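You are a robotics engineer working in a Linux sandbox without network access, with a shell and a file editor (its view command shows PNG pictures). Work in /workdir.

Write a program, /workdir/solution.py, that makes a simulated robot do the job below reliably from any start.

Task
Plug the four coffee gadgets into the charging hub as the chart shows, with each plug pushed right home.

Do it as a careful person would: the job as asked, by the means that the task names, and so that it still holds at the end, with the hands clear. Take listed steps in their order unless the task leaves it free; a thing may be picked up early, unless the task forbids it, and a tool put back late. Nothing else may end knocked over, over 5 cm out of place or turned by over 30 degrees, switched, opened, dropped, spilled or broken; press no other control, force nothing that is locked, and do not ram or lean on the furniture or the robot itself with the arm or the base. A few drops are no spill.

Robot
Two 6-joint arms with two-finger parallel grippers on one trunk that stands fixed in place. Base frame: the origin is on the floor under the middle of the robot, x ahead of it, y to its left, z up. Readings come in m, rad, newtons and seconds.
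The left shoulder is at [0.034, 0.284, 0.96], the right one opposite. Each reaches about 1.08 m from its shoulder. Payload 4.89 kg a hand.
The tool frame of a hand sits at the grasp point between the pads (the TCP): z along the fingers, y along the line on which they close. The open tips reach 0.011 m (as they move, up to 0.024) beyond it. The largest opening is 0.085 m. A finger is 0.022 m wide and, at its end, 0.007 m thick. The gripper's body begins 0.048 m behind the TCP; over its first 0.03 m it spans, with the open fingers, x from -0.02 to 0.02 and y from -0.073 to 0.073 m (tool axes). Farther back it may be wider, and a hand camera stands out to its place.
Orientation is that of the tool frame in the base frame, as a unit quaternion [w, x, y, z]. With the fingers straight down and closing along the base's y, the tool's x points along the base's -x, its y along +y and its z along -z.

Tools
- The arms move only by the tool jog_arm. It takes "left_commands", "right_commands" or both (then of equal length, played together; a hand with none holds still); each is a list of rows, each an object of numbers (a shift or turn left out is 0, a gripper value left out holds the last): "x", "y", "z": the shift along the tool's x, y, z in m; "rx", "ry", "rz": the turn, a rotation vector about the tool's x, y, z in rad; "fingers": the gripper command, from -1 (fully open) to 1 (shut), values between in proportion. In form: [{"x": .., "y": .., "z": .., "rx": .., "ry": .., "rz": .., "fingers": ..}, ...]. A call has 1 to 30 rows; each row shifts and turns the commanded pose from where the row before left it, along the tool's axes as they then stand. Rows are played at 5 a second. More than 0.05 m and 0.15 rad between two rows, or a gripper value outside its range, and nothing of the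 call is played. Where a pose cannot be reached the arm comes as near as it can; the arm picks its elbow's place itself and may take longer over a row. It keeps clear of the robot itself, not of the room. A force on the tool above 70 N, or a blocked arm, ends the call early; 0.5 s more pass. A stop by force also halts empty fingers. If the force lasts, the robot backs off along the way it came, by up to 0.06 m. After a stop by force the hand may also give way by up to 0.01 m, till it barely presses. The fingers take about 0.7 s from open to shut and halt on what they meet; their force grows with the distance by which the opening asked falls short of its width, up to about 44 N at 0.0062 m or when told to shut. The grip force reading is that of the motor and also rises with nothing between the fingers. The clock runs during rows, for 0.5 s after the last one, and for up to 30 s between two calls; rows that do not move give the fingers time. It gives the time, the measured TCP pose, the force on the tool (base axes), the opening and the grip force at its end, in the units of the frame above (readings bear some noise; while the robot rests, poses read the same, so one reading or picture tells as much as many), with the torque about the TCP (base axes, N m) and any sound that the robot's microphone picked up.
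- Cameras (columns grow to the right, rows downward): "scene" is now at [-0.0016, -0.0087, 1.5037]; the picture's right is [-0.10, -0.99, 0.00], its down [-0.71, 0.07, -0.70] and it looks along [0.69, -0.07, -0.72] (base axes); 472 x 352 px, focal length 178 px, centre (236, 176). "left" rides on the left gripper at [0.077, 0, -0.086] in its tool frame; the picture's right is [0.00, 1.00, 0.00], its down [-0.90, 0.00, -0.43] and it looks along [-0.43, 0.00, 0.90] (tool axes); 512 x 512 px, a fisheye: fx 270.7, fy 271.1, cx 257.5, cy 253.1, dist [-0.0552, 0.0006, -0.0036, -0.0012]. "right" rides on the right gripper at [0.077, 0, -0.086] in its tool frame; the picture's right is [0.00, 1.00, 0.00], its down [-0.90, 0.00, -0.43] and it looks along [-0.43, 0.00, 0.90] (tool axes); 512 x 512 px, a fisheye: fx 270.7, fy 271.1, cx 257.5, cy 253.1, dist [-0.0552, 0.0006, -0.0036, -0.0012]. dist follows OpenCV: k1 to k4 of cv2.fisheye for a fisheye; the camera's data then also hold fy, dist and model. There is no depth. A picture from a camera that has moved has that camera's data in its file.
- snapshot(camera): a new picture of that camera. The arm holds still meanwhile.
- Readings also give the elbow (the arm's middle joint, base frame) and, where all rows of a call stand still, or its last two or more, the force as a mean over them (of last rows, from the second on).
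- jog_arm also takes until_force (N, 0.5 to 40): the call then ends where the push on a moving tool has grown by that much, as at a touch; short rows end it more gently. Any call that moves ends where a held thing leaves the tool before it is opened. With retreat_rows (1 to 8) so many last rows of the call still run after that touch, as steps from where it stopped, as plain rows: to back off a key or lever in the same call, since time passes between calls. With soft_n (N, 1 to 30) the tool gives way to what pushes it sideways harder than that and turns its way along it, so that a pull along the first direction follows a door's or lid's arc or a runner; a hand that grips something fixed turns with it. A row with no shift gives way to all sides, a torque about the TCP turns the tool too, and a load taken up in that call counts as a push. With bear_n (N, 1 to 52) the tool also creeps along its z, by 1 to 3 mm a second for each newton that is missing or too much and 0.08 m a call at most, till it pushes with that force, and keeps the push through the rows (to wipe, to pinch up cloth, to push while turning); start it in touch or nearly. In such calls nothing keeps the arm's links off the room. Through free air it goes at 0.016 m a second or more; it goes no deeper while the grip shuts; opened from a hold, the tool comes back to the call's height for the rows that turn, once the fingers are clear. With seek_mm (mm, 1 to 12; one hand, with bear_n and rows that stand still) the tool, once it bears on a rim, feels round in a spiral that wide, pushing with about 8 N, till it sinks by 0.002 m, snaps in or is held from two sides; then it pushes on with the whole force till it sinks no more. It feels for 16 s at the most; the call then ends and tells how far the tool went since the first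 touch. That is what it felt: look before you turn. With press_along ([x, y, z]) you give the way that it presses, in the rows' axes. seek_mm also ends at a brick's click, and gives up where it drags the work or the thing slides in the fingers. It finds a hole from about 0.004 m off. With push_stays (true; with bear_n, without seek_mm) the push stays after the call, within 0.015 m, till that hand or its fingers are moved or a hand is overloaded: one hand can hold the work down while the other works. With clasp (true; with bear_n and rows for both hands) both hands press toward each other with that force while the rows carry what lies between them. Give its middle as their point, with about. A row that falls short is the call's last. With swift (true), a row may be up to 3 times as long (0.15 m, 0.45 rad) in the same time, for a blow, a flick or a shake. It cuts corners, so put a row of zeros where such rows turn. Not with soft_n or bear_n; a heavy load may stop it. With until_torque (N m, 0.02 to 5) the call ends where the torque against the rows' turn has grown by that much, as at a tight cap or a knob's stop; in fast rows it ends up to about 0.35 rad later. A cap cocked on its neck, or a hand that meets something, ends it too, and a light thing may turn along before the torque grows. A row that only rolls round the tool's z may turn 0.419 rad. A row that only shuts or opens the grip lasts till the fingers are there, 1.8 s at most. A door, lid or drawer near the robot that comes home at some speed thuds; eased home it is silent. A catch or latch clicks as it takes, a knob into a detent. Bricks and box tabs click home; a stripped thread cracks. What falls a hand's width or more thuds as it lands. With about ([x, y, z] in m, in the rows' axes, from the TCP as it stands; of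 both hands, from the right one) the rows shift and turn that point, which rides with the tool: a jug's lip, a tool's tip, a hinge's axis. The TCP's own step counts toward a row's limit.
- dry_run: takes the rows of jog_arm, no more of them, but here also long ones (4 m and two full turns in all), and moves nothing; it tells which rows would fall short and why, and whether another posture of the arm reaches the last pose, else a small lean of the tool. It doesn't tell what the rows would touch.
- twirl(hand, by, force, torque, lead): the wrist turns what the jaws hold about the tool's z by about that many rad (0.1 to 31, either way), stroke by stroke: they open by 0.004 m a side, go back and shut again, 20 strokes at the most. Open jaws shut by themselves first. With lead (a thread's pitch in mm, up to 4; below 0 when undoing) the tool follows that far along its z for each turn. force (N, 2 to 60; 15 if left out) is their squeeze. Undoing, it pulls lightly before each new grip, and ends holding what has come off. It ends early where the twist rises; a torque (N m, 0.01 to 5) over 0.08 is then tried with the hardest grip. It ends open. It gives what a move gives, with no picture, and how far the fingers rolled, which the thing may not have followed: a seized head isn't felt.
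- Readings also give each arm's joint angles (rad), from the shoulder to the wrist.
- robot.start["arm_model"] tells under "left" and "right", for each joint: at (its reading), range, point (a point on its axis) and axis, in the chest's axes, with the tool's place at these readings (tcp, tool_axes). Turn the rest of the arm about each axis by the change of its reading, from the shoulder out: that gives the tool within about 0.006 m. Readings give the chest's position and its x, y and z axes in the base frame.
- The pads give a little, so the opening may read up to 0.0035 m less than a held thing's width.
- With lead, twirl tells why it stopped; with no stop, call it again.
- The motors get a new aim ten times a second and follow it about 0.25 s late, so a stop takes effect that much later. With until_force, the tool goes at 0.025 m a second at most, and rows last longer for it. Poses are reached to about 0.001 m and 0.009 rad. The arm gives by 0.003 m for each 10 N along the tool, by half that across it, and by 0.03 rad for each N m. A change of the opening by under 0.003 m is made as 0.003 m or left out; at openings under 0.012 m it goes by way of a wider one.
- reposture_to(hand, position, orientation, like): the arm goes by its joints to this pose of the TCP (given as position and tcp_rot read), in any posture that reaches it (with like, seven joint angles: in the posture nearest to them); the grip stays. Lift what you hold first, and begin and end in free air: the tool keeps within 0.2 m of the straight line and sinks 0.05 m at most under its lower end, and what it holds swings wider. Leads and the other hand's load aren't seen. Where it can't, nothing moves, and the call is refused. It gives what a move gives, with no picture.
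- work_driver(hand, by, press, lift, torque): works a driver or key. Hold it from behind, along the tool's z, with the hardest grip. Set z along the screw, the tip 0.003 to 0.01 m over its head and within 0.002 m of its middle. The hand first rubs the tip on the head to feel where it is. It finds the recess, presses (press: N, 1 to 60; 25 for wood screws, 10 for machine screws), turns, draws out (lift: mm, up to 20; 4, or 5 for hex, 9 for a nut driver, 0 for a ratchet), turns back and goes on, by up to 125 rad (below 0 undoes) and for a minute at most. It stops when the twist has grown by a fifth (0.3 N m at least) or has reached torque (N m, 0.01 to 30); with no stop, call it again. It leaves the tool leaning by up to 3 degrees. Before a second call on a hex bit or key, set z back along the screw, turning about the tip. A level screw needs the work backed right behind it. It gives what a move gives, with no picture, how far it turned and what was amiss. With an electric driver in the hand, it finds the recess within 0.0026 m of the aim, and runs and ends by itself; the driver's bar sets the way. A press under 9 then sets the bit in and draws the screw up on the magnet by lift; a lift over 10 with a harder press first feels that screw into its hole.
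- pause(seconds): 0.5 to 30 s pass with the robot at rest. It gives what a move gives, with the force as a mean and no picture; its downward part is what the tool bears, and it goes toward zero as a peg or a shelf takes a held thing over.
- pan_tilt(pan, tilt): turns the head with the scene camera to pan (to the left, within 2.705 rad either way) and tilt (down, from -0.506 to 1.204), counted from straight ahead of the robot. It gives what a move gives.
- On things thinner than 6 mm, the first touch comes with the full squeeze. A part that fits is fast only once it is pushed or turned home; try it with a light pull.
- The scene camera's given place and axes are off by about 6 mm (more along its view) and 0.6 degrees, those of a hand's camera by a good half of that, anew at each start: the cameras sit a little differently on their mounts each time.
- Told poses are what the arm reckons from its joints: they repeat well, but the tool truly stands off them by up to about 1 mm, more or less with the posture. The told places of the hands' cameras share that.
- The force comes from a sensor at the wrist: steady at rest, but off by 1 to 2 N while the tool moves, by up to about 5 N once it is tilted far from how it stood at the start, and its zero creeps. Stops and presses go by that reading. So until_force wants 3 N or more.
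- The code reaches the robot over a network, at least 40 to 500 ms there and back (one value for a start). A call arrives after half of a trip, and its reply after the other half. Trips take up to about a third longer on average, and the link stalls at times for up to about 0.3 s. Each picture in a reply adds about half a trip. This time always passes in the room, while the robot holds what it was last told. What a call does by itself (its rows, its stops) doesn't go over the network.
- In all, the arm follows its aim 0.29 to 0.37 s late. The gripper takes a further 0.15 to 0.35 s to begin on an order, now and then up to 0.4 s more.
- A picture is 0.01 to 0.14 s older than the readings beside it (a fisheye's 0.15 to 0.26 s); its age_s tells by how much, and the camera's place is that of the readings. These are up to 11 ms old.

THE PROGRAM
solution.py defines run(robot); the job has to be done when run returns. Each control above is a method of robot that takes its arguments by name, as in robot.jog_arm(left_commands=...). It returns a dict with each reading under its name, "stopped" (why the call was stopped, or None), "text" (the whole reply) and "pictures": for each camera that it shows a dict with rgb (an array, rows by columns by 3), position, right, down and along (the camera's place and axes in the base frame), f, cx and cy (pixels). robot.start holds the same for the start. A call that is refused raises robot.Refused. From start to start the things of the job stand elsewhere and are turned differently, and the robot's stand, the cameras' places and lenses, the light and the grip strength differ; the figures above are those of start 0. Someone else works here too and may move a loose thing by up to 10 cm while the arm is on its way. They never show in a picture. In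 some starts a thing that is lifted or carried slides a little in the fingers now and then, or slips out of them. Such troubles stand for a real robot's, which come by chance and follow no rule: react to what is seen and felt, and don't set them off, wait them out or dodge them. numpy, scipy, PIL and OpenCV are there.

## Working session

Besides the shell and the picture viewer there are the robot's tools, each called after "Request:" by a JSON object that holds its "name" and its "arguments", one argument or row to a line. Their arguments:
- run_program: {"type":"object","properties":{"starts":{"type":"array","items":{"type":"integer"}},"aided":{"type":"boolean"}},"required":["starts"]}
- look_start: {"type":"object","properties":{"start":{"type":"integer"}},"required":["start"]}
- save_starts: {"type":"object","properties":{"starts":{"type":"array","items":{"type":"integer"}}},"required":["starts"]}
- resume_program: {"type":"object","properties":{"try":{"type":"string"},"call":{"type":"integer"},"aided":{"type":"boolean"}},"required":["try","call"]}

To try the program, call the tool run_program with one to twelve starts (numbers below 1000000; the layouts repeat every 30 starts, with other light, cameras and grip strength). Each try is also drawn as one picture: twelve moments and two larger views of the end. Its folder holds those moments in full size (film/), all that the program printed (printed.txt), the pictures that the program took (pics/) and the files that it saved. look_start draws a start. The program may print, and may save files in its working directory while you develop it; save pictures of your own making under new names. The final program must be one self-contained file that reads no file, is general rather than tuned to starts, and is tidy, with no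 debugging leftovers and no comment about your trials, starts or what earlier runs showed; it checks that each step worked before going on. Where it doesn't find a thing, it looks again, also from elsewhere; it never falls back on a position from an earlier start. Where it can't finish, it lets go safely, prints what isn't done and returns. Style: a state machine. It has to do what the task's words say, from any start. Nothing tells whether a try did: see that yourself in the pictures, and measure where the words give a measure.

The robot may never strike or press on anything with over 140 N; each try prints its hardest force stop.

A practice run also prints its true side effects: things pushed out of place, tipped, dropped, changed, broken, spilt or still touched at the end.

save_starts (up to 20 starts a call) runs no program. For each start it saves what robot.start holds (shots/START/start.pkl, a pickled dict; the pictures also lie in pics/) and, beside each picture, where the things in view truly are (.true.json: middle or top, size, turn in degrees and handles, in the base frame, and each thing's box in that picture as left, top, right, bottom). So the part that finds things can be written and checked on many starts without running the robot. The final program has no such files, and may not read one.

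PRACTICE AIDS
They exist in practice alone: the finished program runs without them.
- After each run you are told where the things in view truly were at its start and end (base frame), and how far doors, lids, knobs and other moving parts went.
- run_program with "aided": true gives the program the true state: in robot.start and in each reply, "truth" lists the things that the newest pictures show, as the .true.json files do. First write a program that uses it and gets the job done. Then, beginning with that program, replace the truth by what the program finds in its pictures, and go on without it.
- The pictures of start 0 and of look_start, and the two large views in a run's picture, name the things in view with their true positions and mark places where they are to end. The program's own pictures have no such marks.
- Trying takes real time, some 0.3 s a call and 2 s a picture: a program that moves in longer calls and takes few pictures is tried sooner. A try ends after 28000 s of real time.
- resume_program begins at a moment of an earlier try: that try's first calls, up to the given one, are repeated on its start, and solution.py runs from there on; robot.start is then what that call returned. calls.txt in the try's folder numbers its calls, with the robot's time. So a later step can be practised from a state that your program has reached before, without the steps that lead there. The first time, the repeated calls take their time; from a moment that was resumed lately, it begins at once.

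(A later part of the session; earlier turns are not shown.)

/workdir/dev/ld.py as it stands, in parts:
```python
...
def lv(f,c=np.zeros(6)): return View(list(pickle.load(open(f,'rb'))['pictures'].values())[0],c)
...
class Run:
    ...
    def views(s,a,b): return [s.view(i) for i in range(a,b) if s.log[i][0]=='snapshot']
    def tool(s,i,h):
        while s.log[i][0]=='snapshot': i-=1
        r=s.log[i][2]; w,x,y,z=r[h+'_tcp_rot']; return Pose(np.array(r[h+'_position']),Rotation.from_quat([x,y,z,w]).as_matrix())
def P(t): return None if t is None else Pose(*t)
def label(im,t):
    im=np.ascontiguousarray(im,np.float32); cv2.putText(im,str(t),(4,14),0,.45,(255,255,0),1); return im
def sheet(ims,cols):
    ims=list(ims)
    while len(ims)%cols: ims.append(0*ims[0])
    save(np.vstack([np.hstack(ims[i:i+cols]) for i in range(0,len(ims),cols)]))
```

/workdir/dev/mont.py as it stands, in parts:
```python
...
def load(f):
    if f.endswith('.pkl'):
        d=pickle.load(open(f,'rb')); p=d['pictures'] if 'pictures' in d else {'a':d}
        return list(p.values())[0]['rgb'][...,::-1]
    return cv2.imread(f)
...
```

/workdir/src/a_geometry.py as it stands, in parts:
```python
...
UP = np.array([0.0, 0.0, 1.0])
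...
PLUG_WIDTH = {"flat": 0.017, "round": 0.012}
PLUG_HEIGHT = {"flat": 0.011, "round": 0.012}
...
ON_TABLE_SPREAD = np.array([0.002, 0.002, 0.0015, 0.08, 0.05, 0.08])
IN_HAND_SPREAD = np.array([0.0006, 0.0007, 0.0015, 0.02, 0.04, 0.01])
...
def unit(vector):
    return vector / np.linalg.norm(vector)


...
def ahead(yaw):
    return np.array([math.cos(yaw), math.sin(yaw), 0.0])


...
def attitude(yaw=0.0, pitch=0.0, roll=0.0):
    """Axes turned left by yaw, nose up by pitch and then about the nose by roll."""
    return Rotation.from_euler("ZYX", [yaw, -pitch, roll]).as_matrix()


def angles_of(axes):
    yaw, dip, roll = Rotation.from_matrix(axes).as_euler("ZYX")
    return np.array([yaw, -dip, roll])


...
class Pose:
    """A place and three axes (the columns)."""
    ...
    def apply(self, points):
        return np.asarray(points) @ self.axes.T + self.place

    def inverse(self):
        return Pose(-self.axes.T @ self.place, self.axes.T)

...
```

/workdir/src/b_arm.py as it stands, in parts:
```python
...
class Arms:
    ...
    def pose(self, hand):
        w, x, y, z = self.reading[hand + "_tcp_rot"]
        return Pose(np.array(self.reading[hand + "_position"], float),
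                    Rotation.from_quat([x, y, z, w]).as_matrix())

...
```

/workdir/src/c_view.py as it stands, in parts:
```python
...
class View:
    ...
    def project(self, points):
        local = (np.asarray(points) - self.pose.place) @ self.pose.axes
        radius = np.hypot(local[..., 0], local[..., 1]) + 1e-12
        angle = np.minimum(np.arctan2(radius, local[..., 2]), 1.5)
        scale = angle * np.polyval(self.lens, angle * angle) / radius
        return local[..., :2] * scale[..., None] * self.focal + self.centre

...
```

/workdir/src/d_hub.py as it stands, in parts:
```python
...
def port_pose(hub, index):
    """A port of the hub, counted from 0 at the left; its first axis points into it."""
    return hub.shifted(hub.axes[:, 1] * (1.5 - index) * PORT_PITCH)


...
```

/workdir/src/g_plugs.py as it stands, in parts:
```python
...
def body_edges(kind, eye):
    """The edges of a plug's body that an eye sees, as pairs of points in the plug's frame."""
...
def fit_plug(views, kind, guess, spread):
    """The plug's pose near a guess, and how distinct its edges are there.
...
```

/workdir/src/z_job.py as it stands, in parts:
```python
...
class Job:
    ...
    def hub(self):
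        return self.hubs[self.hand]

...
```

View /workdir/tmp/m.png

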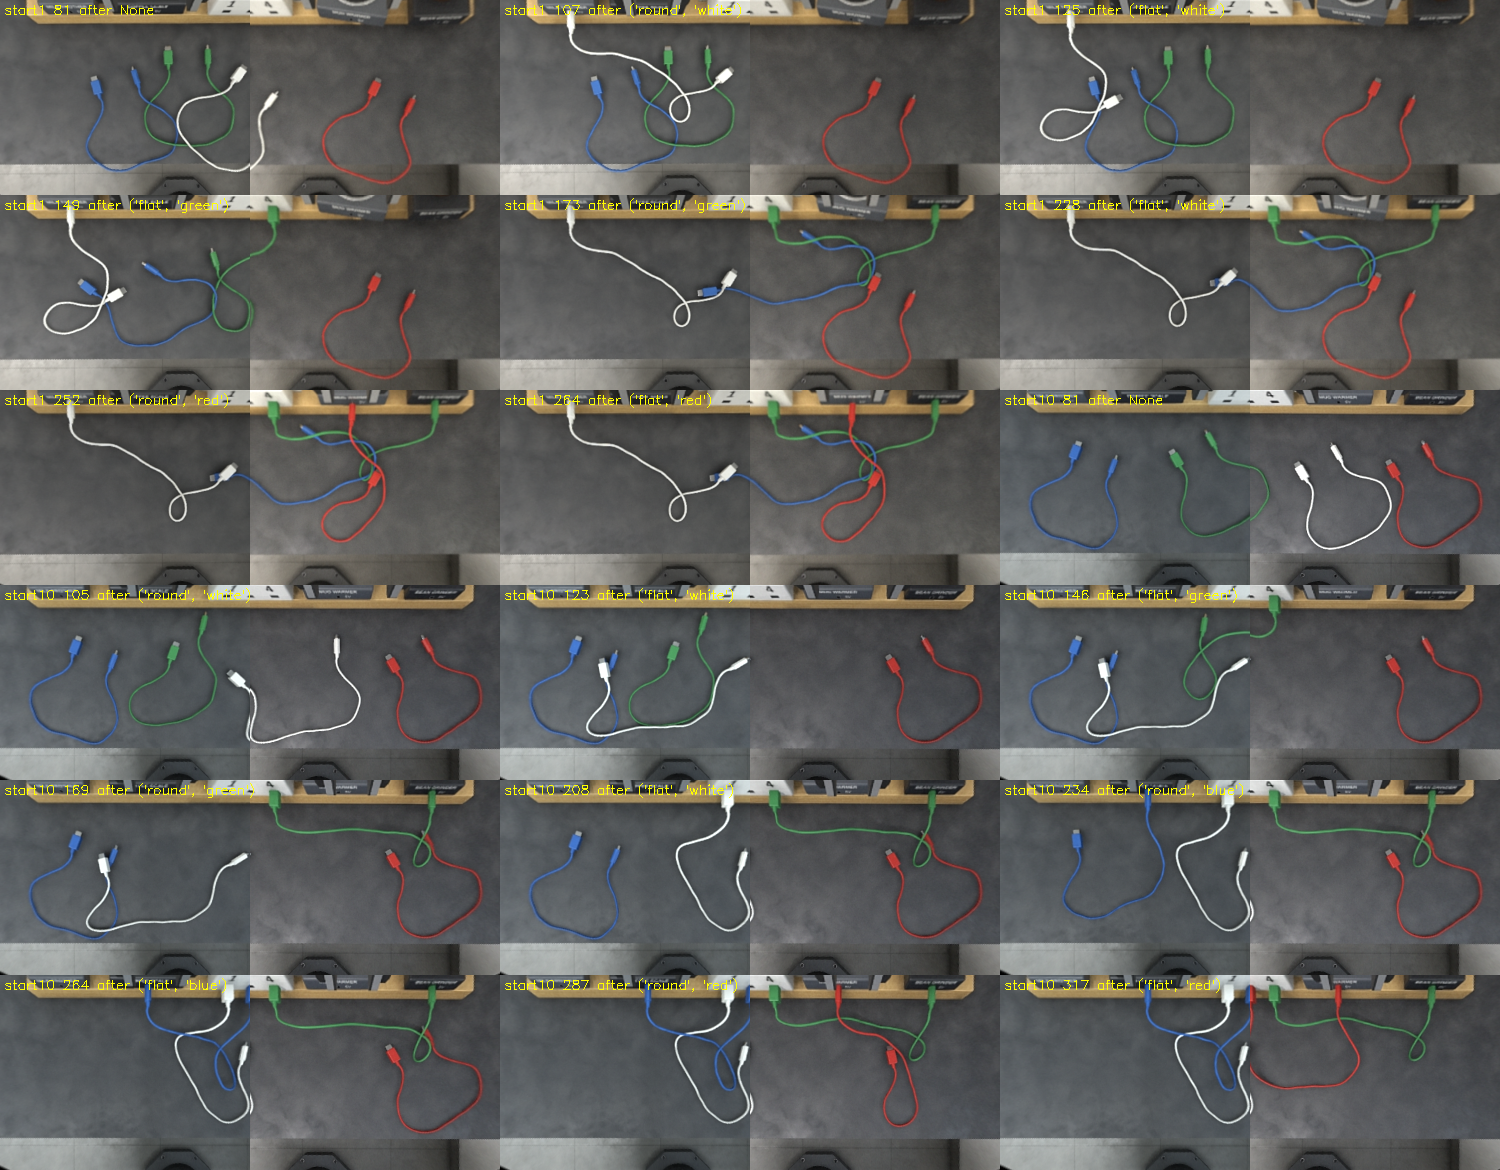

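```bash
cd /workdir && cat > dev/ins.py <<'E'
exec(open('/workdir/dev/ld.py').read())
np.set_printoptions(precision=1)
verbose='-v' in sys.argv
for run in [a for a in sys.argv[1:] if a[0]!='-']:
    R=Run(run)
    for k,(a,b,name,m,m2) in enumerate(R.spans):
        if name=='push_home':
            h=m['hand']; held=P(m['held']); so=P(m['socket']); h0=P(R.spans[k-1][3]['held'])
            tip=lambda i,H=held:so.inverse().apply((R.tool(i,h)@H).apply([.023,0,0]))*1e3
            nominal=port_pose(R.hub[h],{'white':0,'blue':1,'red':2,'green':3}[m['plug'][1]]) if m['plug'][0]=='flat' else min([P(g) for g in m['gadgets']],key=lambda g:np.linalg.norm(g.place-so.place))
            d=h0.inverse()@held
            print(run[4:],a,h[0],*m['plug'],'sock',(so.place-nominal.place)*1e3,'held',d.apply([.023,0,0])*1e3-[23,0,0],np.degrees(angles_of(d.axes)),'pre',tip(a-1),'end',tip(b-1),'n',b-a)
            if verbose or 0:
                for i in range(a,b):
                    n,kw,r=R.log[i]
                    if 'until_force' in kw: print('     ',kw['until_force'],tip(i-1),tip(i),np.array(r[h+'_ft_force']),r.get('heard') or '', bool(r['stopped']))
E
python3 dev/ins.py 013_start1 013_start4 013_start10; python3 dev/ins.py -v 013_start1 | tail -4;  python3 dev/ins.py -v 013_start10 | head -18
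```

```text
start1 99 l round white sock [ 0.  -0.3  0.3] held [ 0.9 -0.8  3.8] [-0.2  5.9  0.3] pre [-2.9 -0.5 -0.4] end [15.  -0.5 -1.1] n 6
start1 145 l flat green sock [ 0.  -0.1 -0.1] held [ 0.1  0.7 -1.6] [ 0.8 -3.5 -0.1] pre [-3.   0.1  0.4] end [ 9.8  0.5 -1.5] n 2
start1 169 r round green sock [ 0.  -0.1  0.1] held [-0.3 -0.5  0.8] [-0.4 -1.2  1.5] pre [-3.8 -0.2 -0. ] end [28.7  0.4  0.4] n 2
start1 192 l flat white sock [ 0.  -0.3  0.3] held [ 0.6 -0.8  6.6] [ 0.5  6.1 -1.4] pre [-3.6  0.5 -0.1] end [-29.2   1.3  -1. ] n 32
start1 247 r round red sock [0.  0.1 0.5] held [ 0.4  0.8 -0.2] [ 0.4 -0.9  0.1] pre [-3.  -0.3 -0.1] end [26.9 -0.7 -2.1] n 3
start4 136 l flat green sock [ 0.  -0.2  0.5] held [-0.1  0.6  1.3] [0.4 1.3 0.3] pre [-3.1 -0.1  0.3] end [ 9.3  0.6 -0.6] n 11
start4 195 l round blue sock [-0.   0.   0.1] held [-0.3  1.2  1.5] [ 0.6  1.8 -0.7] pre [-2.7  0.1 -0.1] end [ 9.5  0.9 -0.2] n 2
start4 218 l flat blue sock [ 0.  -0.   0.2] held [0.2 0.4 2.2] [-0.5 -0.4  0.4] pre [-2.8  0.7  0.8] end [9.  0.4 1.4] n 2
start4 241 r round red sock [-0.   0.   0.1] held [ 1.  -0.   0.2] [-0.5 -0.2 -0.4] pre [-3.2 -0.2  0.6] end [13.4 -0.1 -1. ] n 2
start4 264 r flat red sock [ 0.  -0.1 -0. ] held [ 0.6  0.3 -1.3] [ 0.1 -3.2 -0.2] pre [-2.5  0.2  0.1] end [13.7  0.3 -1.7] n 2
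start10 142 l flat green sock [-0.   0.1  0.1] held [ 0.8 -0.2 -0.3] [ 0.2 -1.2 -0.2] pre [-3.5 -0.1 -0.3] end [11.2  0.2 -1.6] n 2
start10 165 r round green sock [-0.   0.  -0.2] held [ 0.1 -0.2  2.4] [-0.1  1.3  0.4] pre [-3.3  0.  -0. ] end [11.6 -0.2 -1. ] n 2
start10 188 l flat white sock [-0.   0.3  0. ] held [ 1.1 -0.   2.1] [ 0.5 -2.3 -1.5] pre [-2.  -0.1 -0.3] end [13.2  0.1  1.7] n 18
start10 227 l round blue sock [ 0.   0.1 -0.1] held [-0.2  1.1  3.3] [ 0.9  3.  -1.5] pre [-2.5 -0.5  0.5] end [10.6  0.7  0.8] n 5
start10 254 l flat blue sock [ 0.  -0.  -0.4] held [ 1.1 -0.1 -0. ] [ 0.4  2.7 -0. ] pre [-3.1  0.6 -0.8] end [10.4  0.5 -1.8] n 8
start10 283 r round red sock [0.  0.1 0. ] held [ 1.   0.2 -0.8] [ 0.1 -0.3 -0.1] pre [-3.3  0.7 -0. ] end [15.1  0.  -0.4] n 2
start10 307 r flat red sock [-0.  -0.1  0.2] held [ 1.   0.  -0.9] [-0.3 -2.4 -0.2] pre [-3.  -0.2 -0.1] end [10.7  0.3 -2.3] n 8
start1 247 r round red sock [0.  0.1 0.5] held [ 0.4  0.8 -0.2] [ 0.4 -0.9  0.1] pre [-3.  -0.3 -0.1] end [26.9 -0.7 -2.1] n 3
      10 [-3.  -0.3 -0.1] [ 7.5 -1.2 -0.2] [-4.2 -0.6 -2.7]  False
      22 [ 7.5 -1.2 -0.2] [17.2 -0.7 -0.3] [-4.  -0.6 -0.6]  True
      32 [17.2 -0.7 -0.3] [26.9 -0.7 -2.1] [-5.2 -1.6  0.1]  True
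start10 142 l flat green sock [-0.   0.1  0.1] held [ 0.8 -0.2 -0.3] [ 0.2 -1.2 -0.2] pre [-3.5 -0.1 -0.3] end [11.2  0.2 -1.6] n 2
      10 [-3.5 -0.1 -0.3] [ 4.6  0.2 -1.7] [-0.7  0.7 -3.3]  True
      22 [ 4.6  0.2 -1.7] [11.2  0.2 -1.6] [-1.5  1.7 -2.4] snap True
start10 165 r round green sock [-0.   0.  -0.2] held [ 0.1 -0.2  2.4] [-0.1  1.3  0.4] pre [-3.3  0.  -0. ] end [11.6 -0.2 -1. ] n 2
      10 [-3.3  0.  -0. ] [ 5.9 -0.3  0.3] [ 1.3  0.3 -0.5]  True
      22 [ 5.9 -0.3  0.3] [11.6 -0.2 -1. ] [ 1.6  0.5 -1.4] snap True
start10 188 l flat white sock [-0.   0.3  0. ] held [ 1.1 -0.   2.1] [ 0.5 -2.3 -1.5] pre [-2.  -0.1 -0.3] end [13.2  0.1  1.7] n 18
      10 [-2.  -0.1 -0.3] [ 2.1 -0.3 -0.7] [-0.1  0.6 -0.5]  True
      10 [-2.6 -0.7  1.1] [ 2.2 -0.6  0.9] [ 0.2  0.7 -1. ]  True
      10 [-3.  -0.4 -1. ] [ 2.  -0.  -1.9] [ 0.2  0.3 -0.8]  True
      10 [-2.7  1.5  0.1] [ 2.   1.3 -0.9] [-0.3  0.1 -0.6]  True
      10 [-3.2 -1.7 -0. ] [ 2.4 -1.9  0.3] [-0.1  0.7 -1. ]  True
      10 [-2.7 -0.6  2.5] [4.4 0.5 3.1] [-0.4  0.1 -0.3]  True
      22 [4.4 0.5 3.1] [7.1 0.3 2.6] [ 4.  -0.4 -1.2]  True
      32 [7.1 0.3 2.6] [13.2  0.1  1.7] [-3.8  1.1 -0.4] snap True
start10 227 l round blue sock [ 0.   0.1 -0.1] held [-0.2  1.1  3.3] [ 0.9  3.  -1.5] pre [-2.5 -0.5  0.5] end [10.6  0.7  0.8] n 5
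      10 [-2.5 -0.5  0.5] [ 0.5 -0.4 -0.7] [-0.3  0.2 -0.6]  True
      10 [-2.3 -0.2  1.6] [3.9 1.2 2.2] [ 2.5  0.7 -0.8]  True
```

```bash
cd /workdir && cat > dev/lineups.py <<'E'
exec(open('/workdir/dev/ld.py').read())
ims=[]
def draw(v,pose,kind,box,sc,extra=()):
    im=cv2.resize(v.rgb[box[1]:box[3],box[0]:box[2]],None,fx=sc,fy=sc,interpolation=cv2.INTER_CUBIC)
    f=lambda p:tuple(np.round(((v.project(p)-box[:2]+.5)*sc-.5)*16).astype(int).tolist())
    if pose is not None:
        for e in body_edges(kind,pose.inverse().apply(v.pose.place)):
            for t in (0,.5,1): cv2.circle(im,f(pose.apply(e[0]*t+e[1]*(1-t))),16,(255,255,0),-1,8,4)
    for p in extra: cv2.circle(im,f(p),24,(255,0,255),-1,8,4)
    return im
if __name__=='__main__':
  for run in sys.argv[1:]:
    run,_,sel=run.partition(':'); R=Run(run)
    for k,(a,b,name,m,m2) in enumerate(R.spans):
        if name=='line_up' and (not sel or str(a) in sel.split(',') or str(b) in sel.split(',')):
            h=m['hand']; held=P(m['held'])
            for v in R.views(a,b):
                tool=R.tool(v.i,h); pose,st=fit_plug([v],m['plug'][0],tool@held,IN_HAND_SPREAD); held=tool.inverse()@pose
                so=port_pose(R.hub[h],{'white':0,'blue':1,'red':2,'green':3}[m['plug'][1]]) if m['plug'][0]=='flat' else min([P(g) for g in m['gadgets']],key=lambda g:np.linalg.norm(g.place-pose.place))
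                ims.append(label(draw(v,pose,m['plug'][0],np.array([226,262,290,362]),3,[so.place]),f'{run[9:]} {v.i} {st:.1f}'))
  sheet(ims,8)
E
python3 dev/lineups.py 013_start4 013_start10
```

```text
(no output)
```

View /workdir/tmp/m.png

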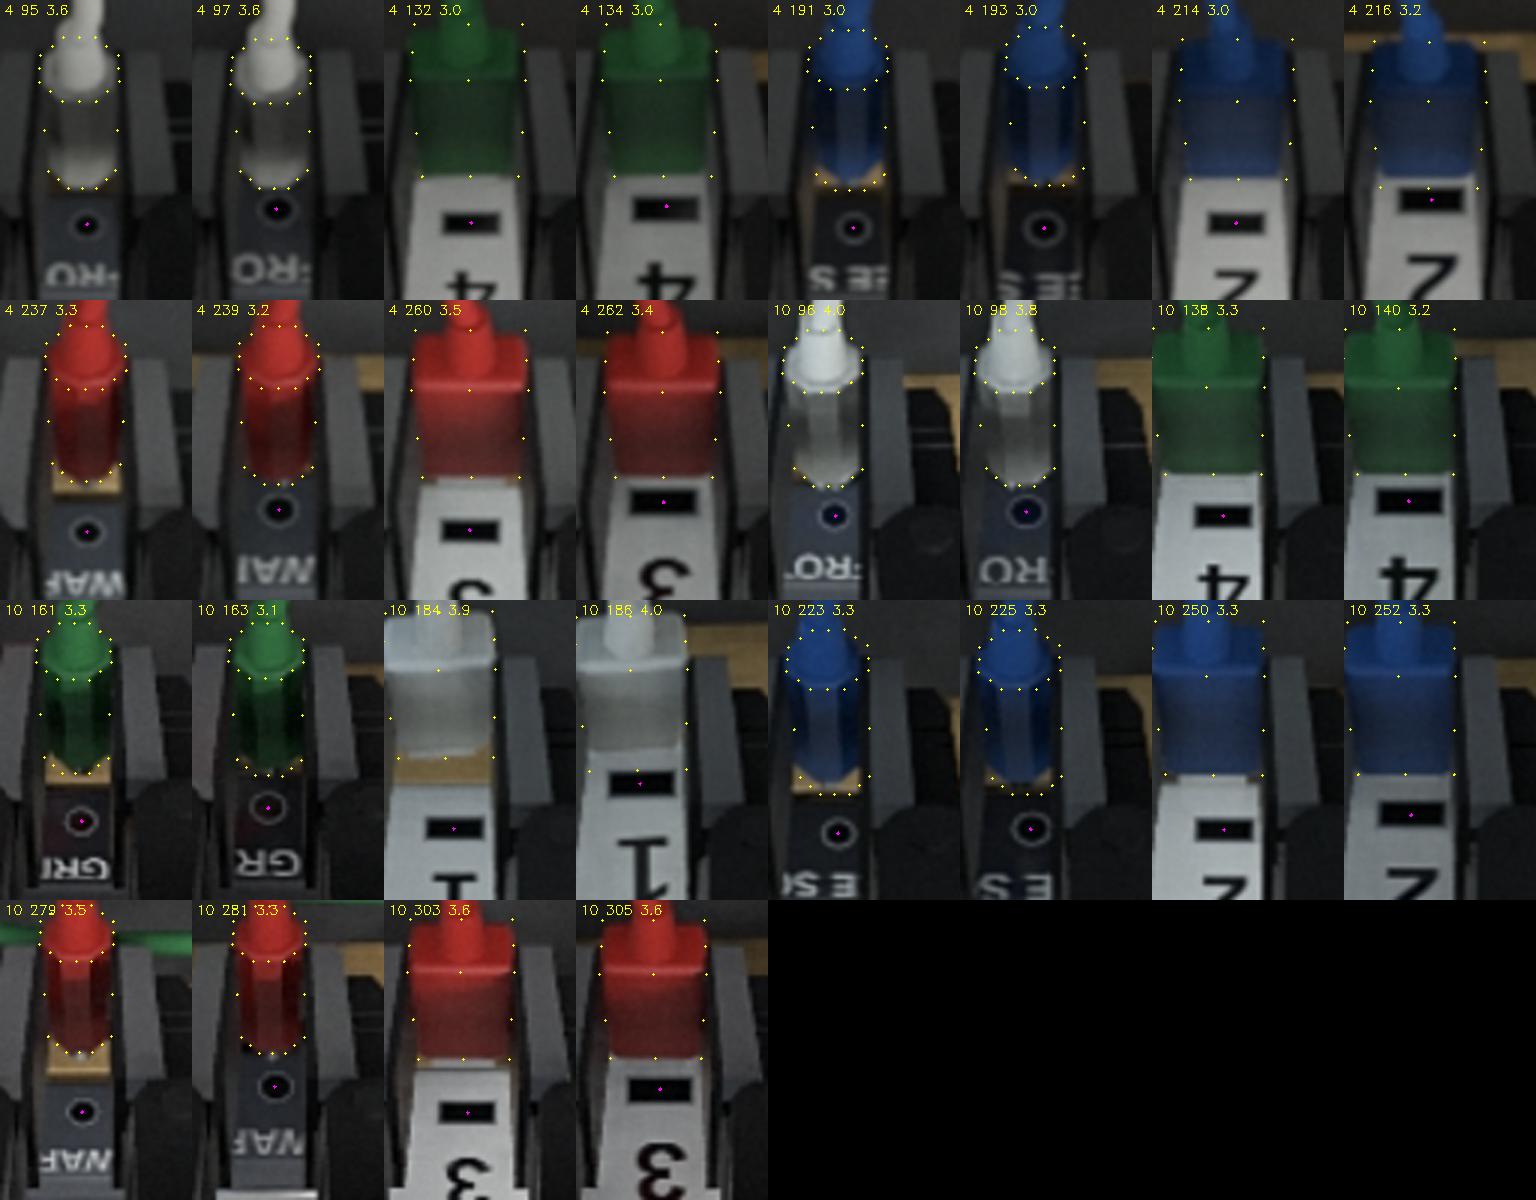

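```bash
cd /workdir && cat > tmp/t14.py <<'E'
exec(open('/workdir/dev/ld.py').read())
c=np.load('tmp/corr0_right.npy'); ims=[]
for kind,ks,p in (('flat',range(5),(0.748,-0.285,0.7455)),('round',range(5,10),(0.755,-0.365,0.746))):
    V=[lv(f'runs/006_start0/p{k}.pkl',c) for k in ks]
    pose,st=fit_plug(V,kind,Pose(np.array(p),attitude(0.087)),ON_TABLE_SPREAD); print(pose.place*1e3,np.degrees(angles_of(pose.axes)),st)
    for v in V:
        d=pose.place-v.pose.place; a=unit(d); r=unit(np.cross(a,UP+0.2*ahead(0))); u=np.cross(r,a); n=300; s=0.06/n
        X,Y=np.meshgrid((np.arange(n)-n/2)*s,-(np.arange(n)-n/2)*s)
        g=pose.place+X[...,None]*r+Y[...,None]*u; px=v.project(g).astype(np.float32)
        im=cv2.remap(v.rgb,px[...,0],px[...,1],cv2.INTER_CUBIC)
        def f(q):
            q=q-v.pose.place; q=q*(d@a)/(q@a)-d; return (int((q@r/s+n/2)*16),int((-q@u/s+n/2)*16))
        for e in body_edges(kind,pose.inverse().apply(v.pose.place)):
            for t in (0,.5,1): cv2.circle(im,f(pose.apply(e[0]*t+e[1]*(1-t))),16,(255,255,0),-1,8,4)
        for x in (.023,-.023): cv2.circle(im,f(pose.apply([x,0,0])),24,(0,255,255),-1,8,4)
        ims.append(im*1.3)
sheet(ims,5)
E
python3 tmp/t14.py
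```

```text
[ 747.54 -285.74  744.51] [ 4.97 -1.88 -0.66] 3.7473457603149547
[ 754.9  -365.24  745.66] [4.89 0.97 6.91] 3.9127113192268768
```

View /workdir/tmp/m.png

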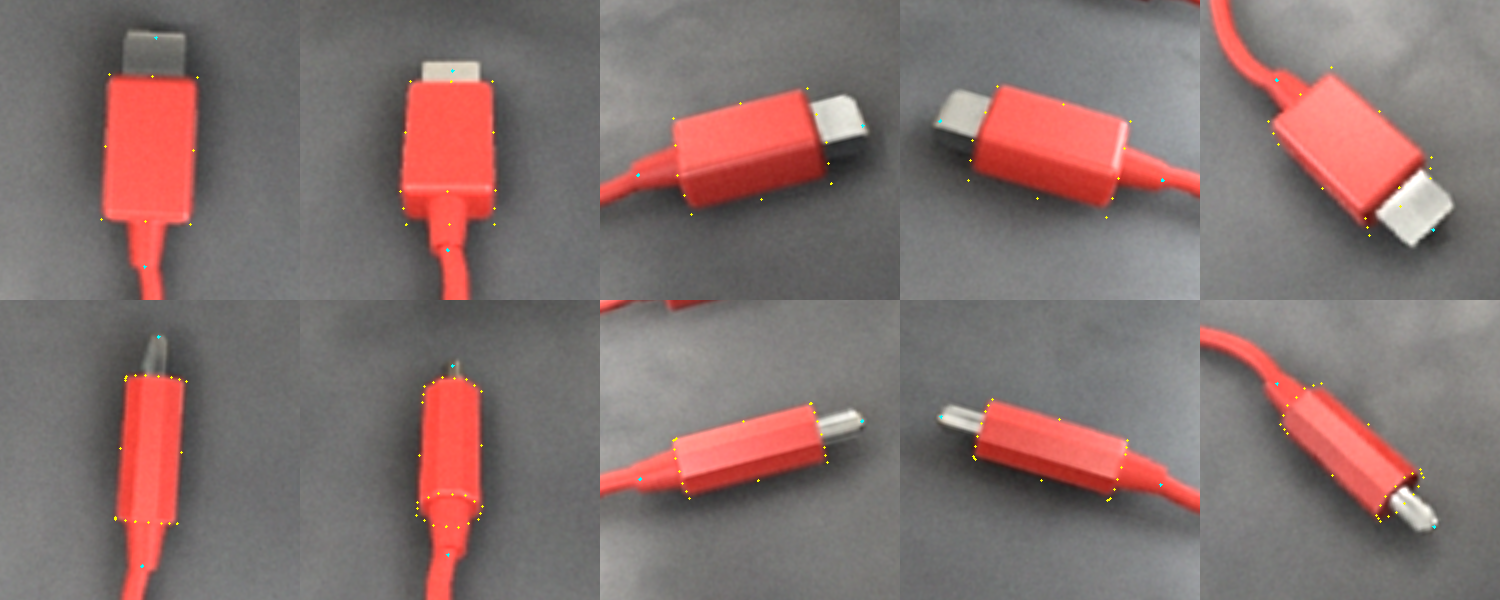

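```bash
cd /workdir && cat > tmp/t15.py <<'E'
exec(open('/workdir/dev/ld.py').read())
c=np.load('tmp/corr0_right.npy')
for kind,ks,p,Ws,Hs in (('flat',range(5),(0.748,-0.285,0.7455),(.016,.0165,.017),(.008,.0085,.009,.0095,.01)),('round',range(5,10),(0.755,-0.365,0.746),(.0105,.011,.0115,.012),(0,))):
    V=[lv(f'runs/006_start0/p{k}.pkl',c) for k in ks]
    for W in Ws:
        for H in Hs:
            PLUG_WIDTH[kind]=W; PLUG_HEIGHT[kind]=H or W
            pose,st=fit_plug(V,kind,Pose(np.array(p),attitude(0.087)),ON_TABLE_SPREAD*[1,1,1,1 if H else 3,1,1]); print(kind,W,H,pose.place*1e3,np.degrees(angles_of(pose.axes)),round(st,3))
E
python3 tmp/t15.py
```

```text
flat 0.016 0.008 [ 747.48 -285.85  745.73] [ 4.15 -2.27 -1.46] 3.787
flat 0.016 0.0085 [ 747.51 -285.88  745.62] [ 4.2  -1.74 -1.65] 3.826
flat 0.016 0.009 [ 747.53 -285.88  745.53] [ 4.13 -1.69 -1.55] 3.849
flat 0.016 0.0095 [ 747.56 -285.91  745.47] [ 4.24 -1.75 -1.9 ] 3.853
flat 0.016 0.01 [ 747.55 -285.94  745.42] [ 4.37 -1.65 -1.97] 3.837
flat 0.0165 0.008 [ 747.54 -285.89  745.67] [ 4.49 -1.44 -1.16] 3.872
flat 0.0165 0.0085 [ 747.54 -285.89  745.56] [ 4.54 -1.52 -1.1 ] 3.901
flat 0.0165 0.009 [ 747.57 -285.88  745.5 ] [ 4.42 -1.44 -1.31] 3.907
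flat 0.0165 0.0095 [ 747.58 -285.91  745.44] [ 4.55 -1.73 -1.47] 3.894
flat 0.0165 0.01 [ 747.56 -285.9   745.33] [ 4.46 -1.65 -1.66] 3.864
flat 0.017 0.008 [ 747.56 -285.84  745.64] [ 4.84 -1.   -0.58] 3.922
flat 0.017 0.0085 [ 747.57 -285.85  745.51] [ 4.94 -1.25 -0.67] 3.932
flat 0.017 0.009 [ 747.58 -285.88  745.46] [ 4.88 -1.41 -0.99] 3.919
flat 0.017 0.0095 [ 747.6  -285.88  745.38] [ 4.88 -1.39 -1.23] 3.89
flat 0.017 0.01 [ 747.57 -285.88  745.25] [ 5.17 -1.94 -1.42] 3.843
round 0.0105 0 [ 754.94 -365.38  746.02] [4.99 0.68 0.6 ] 3.906
round 0.011 0 [ 754.93 -365.41  746.  ] [ 4.86  0.85 -0.65] 4.021
round 0.0115 0 [ 754.91 -365.29  745.81] [4.9  0.8  4.17] 4.012
round 0.012 0 [ 754.84 -365.08  745.68] [ 4.92  0.83 11.13] 3.924
```

```bash
cd /workdir && cat > tmp/t16.py <<'E'
exec(open('/workdir/dev/ld.py').read())
np.set_printoptions(precision=1)
for run in ('013_start1','013_start4','013_start10'):
    R=Run(run); a,b,name,m,m2=R.spans[0]
    V=R.views(a,b); T0={};T1={}
    for v in V[8:12]+V[24:28]: T0.update(v.truth)
    for v in V[12:16]+V[28:32]: T1.update(v.truth)
    for g in ('milk frother','coffee scale','mug warmer','bean grinder'):
        print(run,g,[(T[g]['centre'],T[g]['yaw'],T[g]['tilt']) for T in (T0,T1)])
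    for i in range(a,b):
        n,kw,r=R.log[i]
        if 'until_force' in kw:
            h='left' if 'left_commands' in kw else 'right'
            print('   ',h,R.hub[h].inverse().apply(R.tool(i,h).apply((-0.011,0,0.021)))*1e3,np.array(r[h+'_ft_force']),str(r['stopped'])[:140])
E
python3 tmp/t16.py
```

```text
013_start1 milk frother [([0.923, 0.341, 0.885], -90.0, 0), ([0.923, 0.341, 0.885], -90.0, 0)]
013_start1 coffee scale [([0.923, 0.204, 0.788], -90.0, 0), ([0.923, 0.204, 0.788], -90.0, 0)]
013_start1 mug warmer [([0.9, -0.208, 0.787], -96.0, 0), ([0.91, -0.211, 0.787], -99.0, 0)]
013_start1 bean grinder [([0.902, -0.351, 0.861], -86.0, 0), ([0.904, -0.351, 0.861], -88.0, 0)]
    left [  2.6 344.2   1.6] [-3.2  0.6  1.8] stopped in row 17 (left hand): the force on the tool changed by as much as was asked; the commanded pose now lies on the row's line, as far 
    left [  2.  201.4   2.1] [-2.9  0.5  0.8] stopped in row 18 (left hand): the force on the tool changed by as much as was asked; the commanded pose now lies on the row's line, as far 
    right [ -17.8 -352.7    3. ] [-3.1 -0.3 -0.8] stopped in row 15 (right hand): the force on the tool changed by as much as was asked; the commanded pose now lies on the row's line, as far
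    right [ -16.1 -202.4    3.2] [-0.1  0.1 -1.6] stopped in row 15 (right hand): the force on the tool changed by as much as was asked; the commanded pose now lies on the row's line, as far
013_start4 milk frother [([0.9, 0.406, 0.884], -90.0, 2), ([0.9, 0.406, 0.884], -90.0, 2)]
013_start4 coffee scale [([0.923, 0.25, 0.788], -90.0, 0), ([0.923, 0.25, 0.788], -90.0, 0)]
013_start4 mug warmer [([0.911, -0.149, 0.787], -88.0, 0), ([0.924, -0.149, 0.787], -90.0, 0)]
013_start4 bean grinder [([0.921, -0.282, 0.861], -89.0, 0), ([0.923, -0.282, 0.861], -90.0, 0)]
    left [-17.6 357.9   2.1] [-0.9 -0.4 -1.7] stopped in row 16 (left hand): the force on the tool changed by as much as was asked; the commanded pose now lies on the row's line, as far 
    left [  2.6 200.2   2.7] [-3.4 -0.2 -0.5] stopped in row 14 (left hand): the force on the tool changed by as much as was asked; the commanded pose now lies on the row's line, as far 
    right [  -0.1 -331.9    2. ] [-4.3  0.1  2.2] stopped in row 14 (right hand): the force on the tool changed by as much as was asked; the commanded pose now lies on the row's line, as far
    right [   0.2 -200.9    2.9] [-3.4 -0.4  1.8] stopped in row 19 (right hand): the force on the tool changed by as much as was asked; the commanded pose now lies on the row's line, as far
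013_start10 milk frother [([0.923, 0.358, 0.885], -90.0, 0), ([0.923, 0.358, 0.885], -90.0, 0)]
013_start10 coffee scale [([0.923, 0.205, 0.788], -90.0, 0), ([0.923, 0.205, 0.788], -90.0, 0)]
013_start10 mug warmer [([0.904, -0.178, 0.787], -90.0, 0), ([0.923, -0.178, 0.787], -90.0, 0)]
013_start10 bean grinder [([0.919, -0.344, 0.861], -90.0, 0), ([0.923, -0.344, 0.861], -90.0, 0)]
    left [  0.7 357.9   2.1] [-3.9 -0.8  1.1] stopped in row 16 (left hand): the force on the tool changed by as much as was asked; the commanded pose now lies on the row's line, as far 
    left [  0.8 200.8   3. ] [-2.1 -0.1  0.6] stopped in row 17 (left hand): the force on the tool changed by as much as was asked; the commanded pose now lies on the row's line, as far 
    right [   3.  -343.4    1.9] [-3.4  0.2  1.4] stopped in row 15 (right hand): the force on the tool changed by as much as was asked; the commanded pose now lies on the row's line, as far
    right [   2.6 -178.3    1.9] [-2.3 -0.5  1.5] stopped in row 23 (right hand): the force on the tool changed by as much as was asked; the commanded pose now lies on the row's line, as far
```

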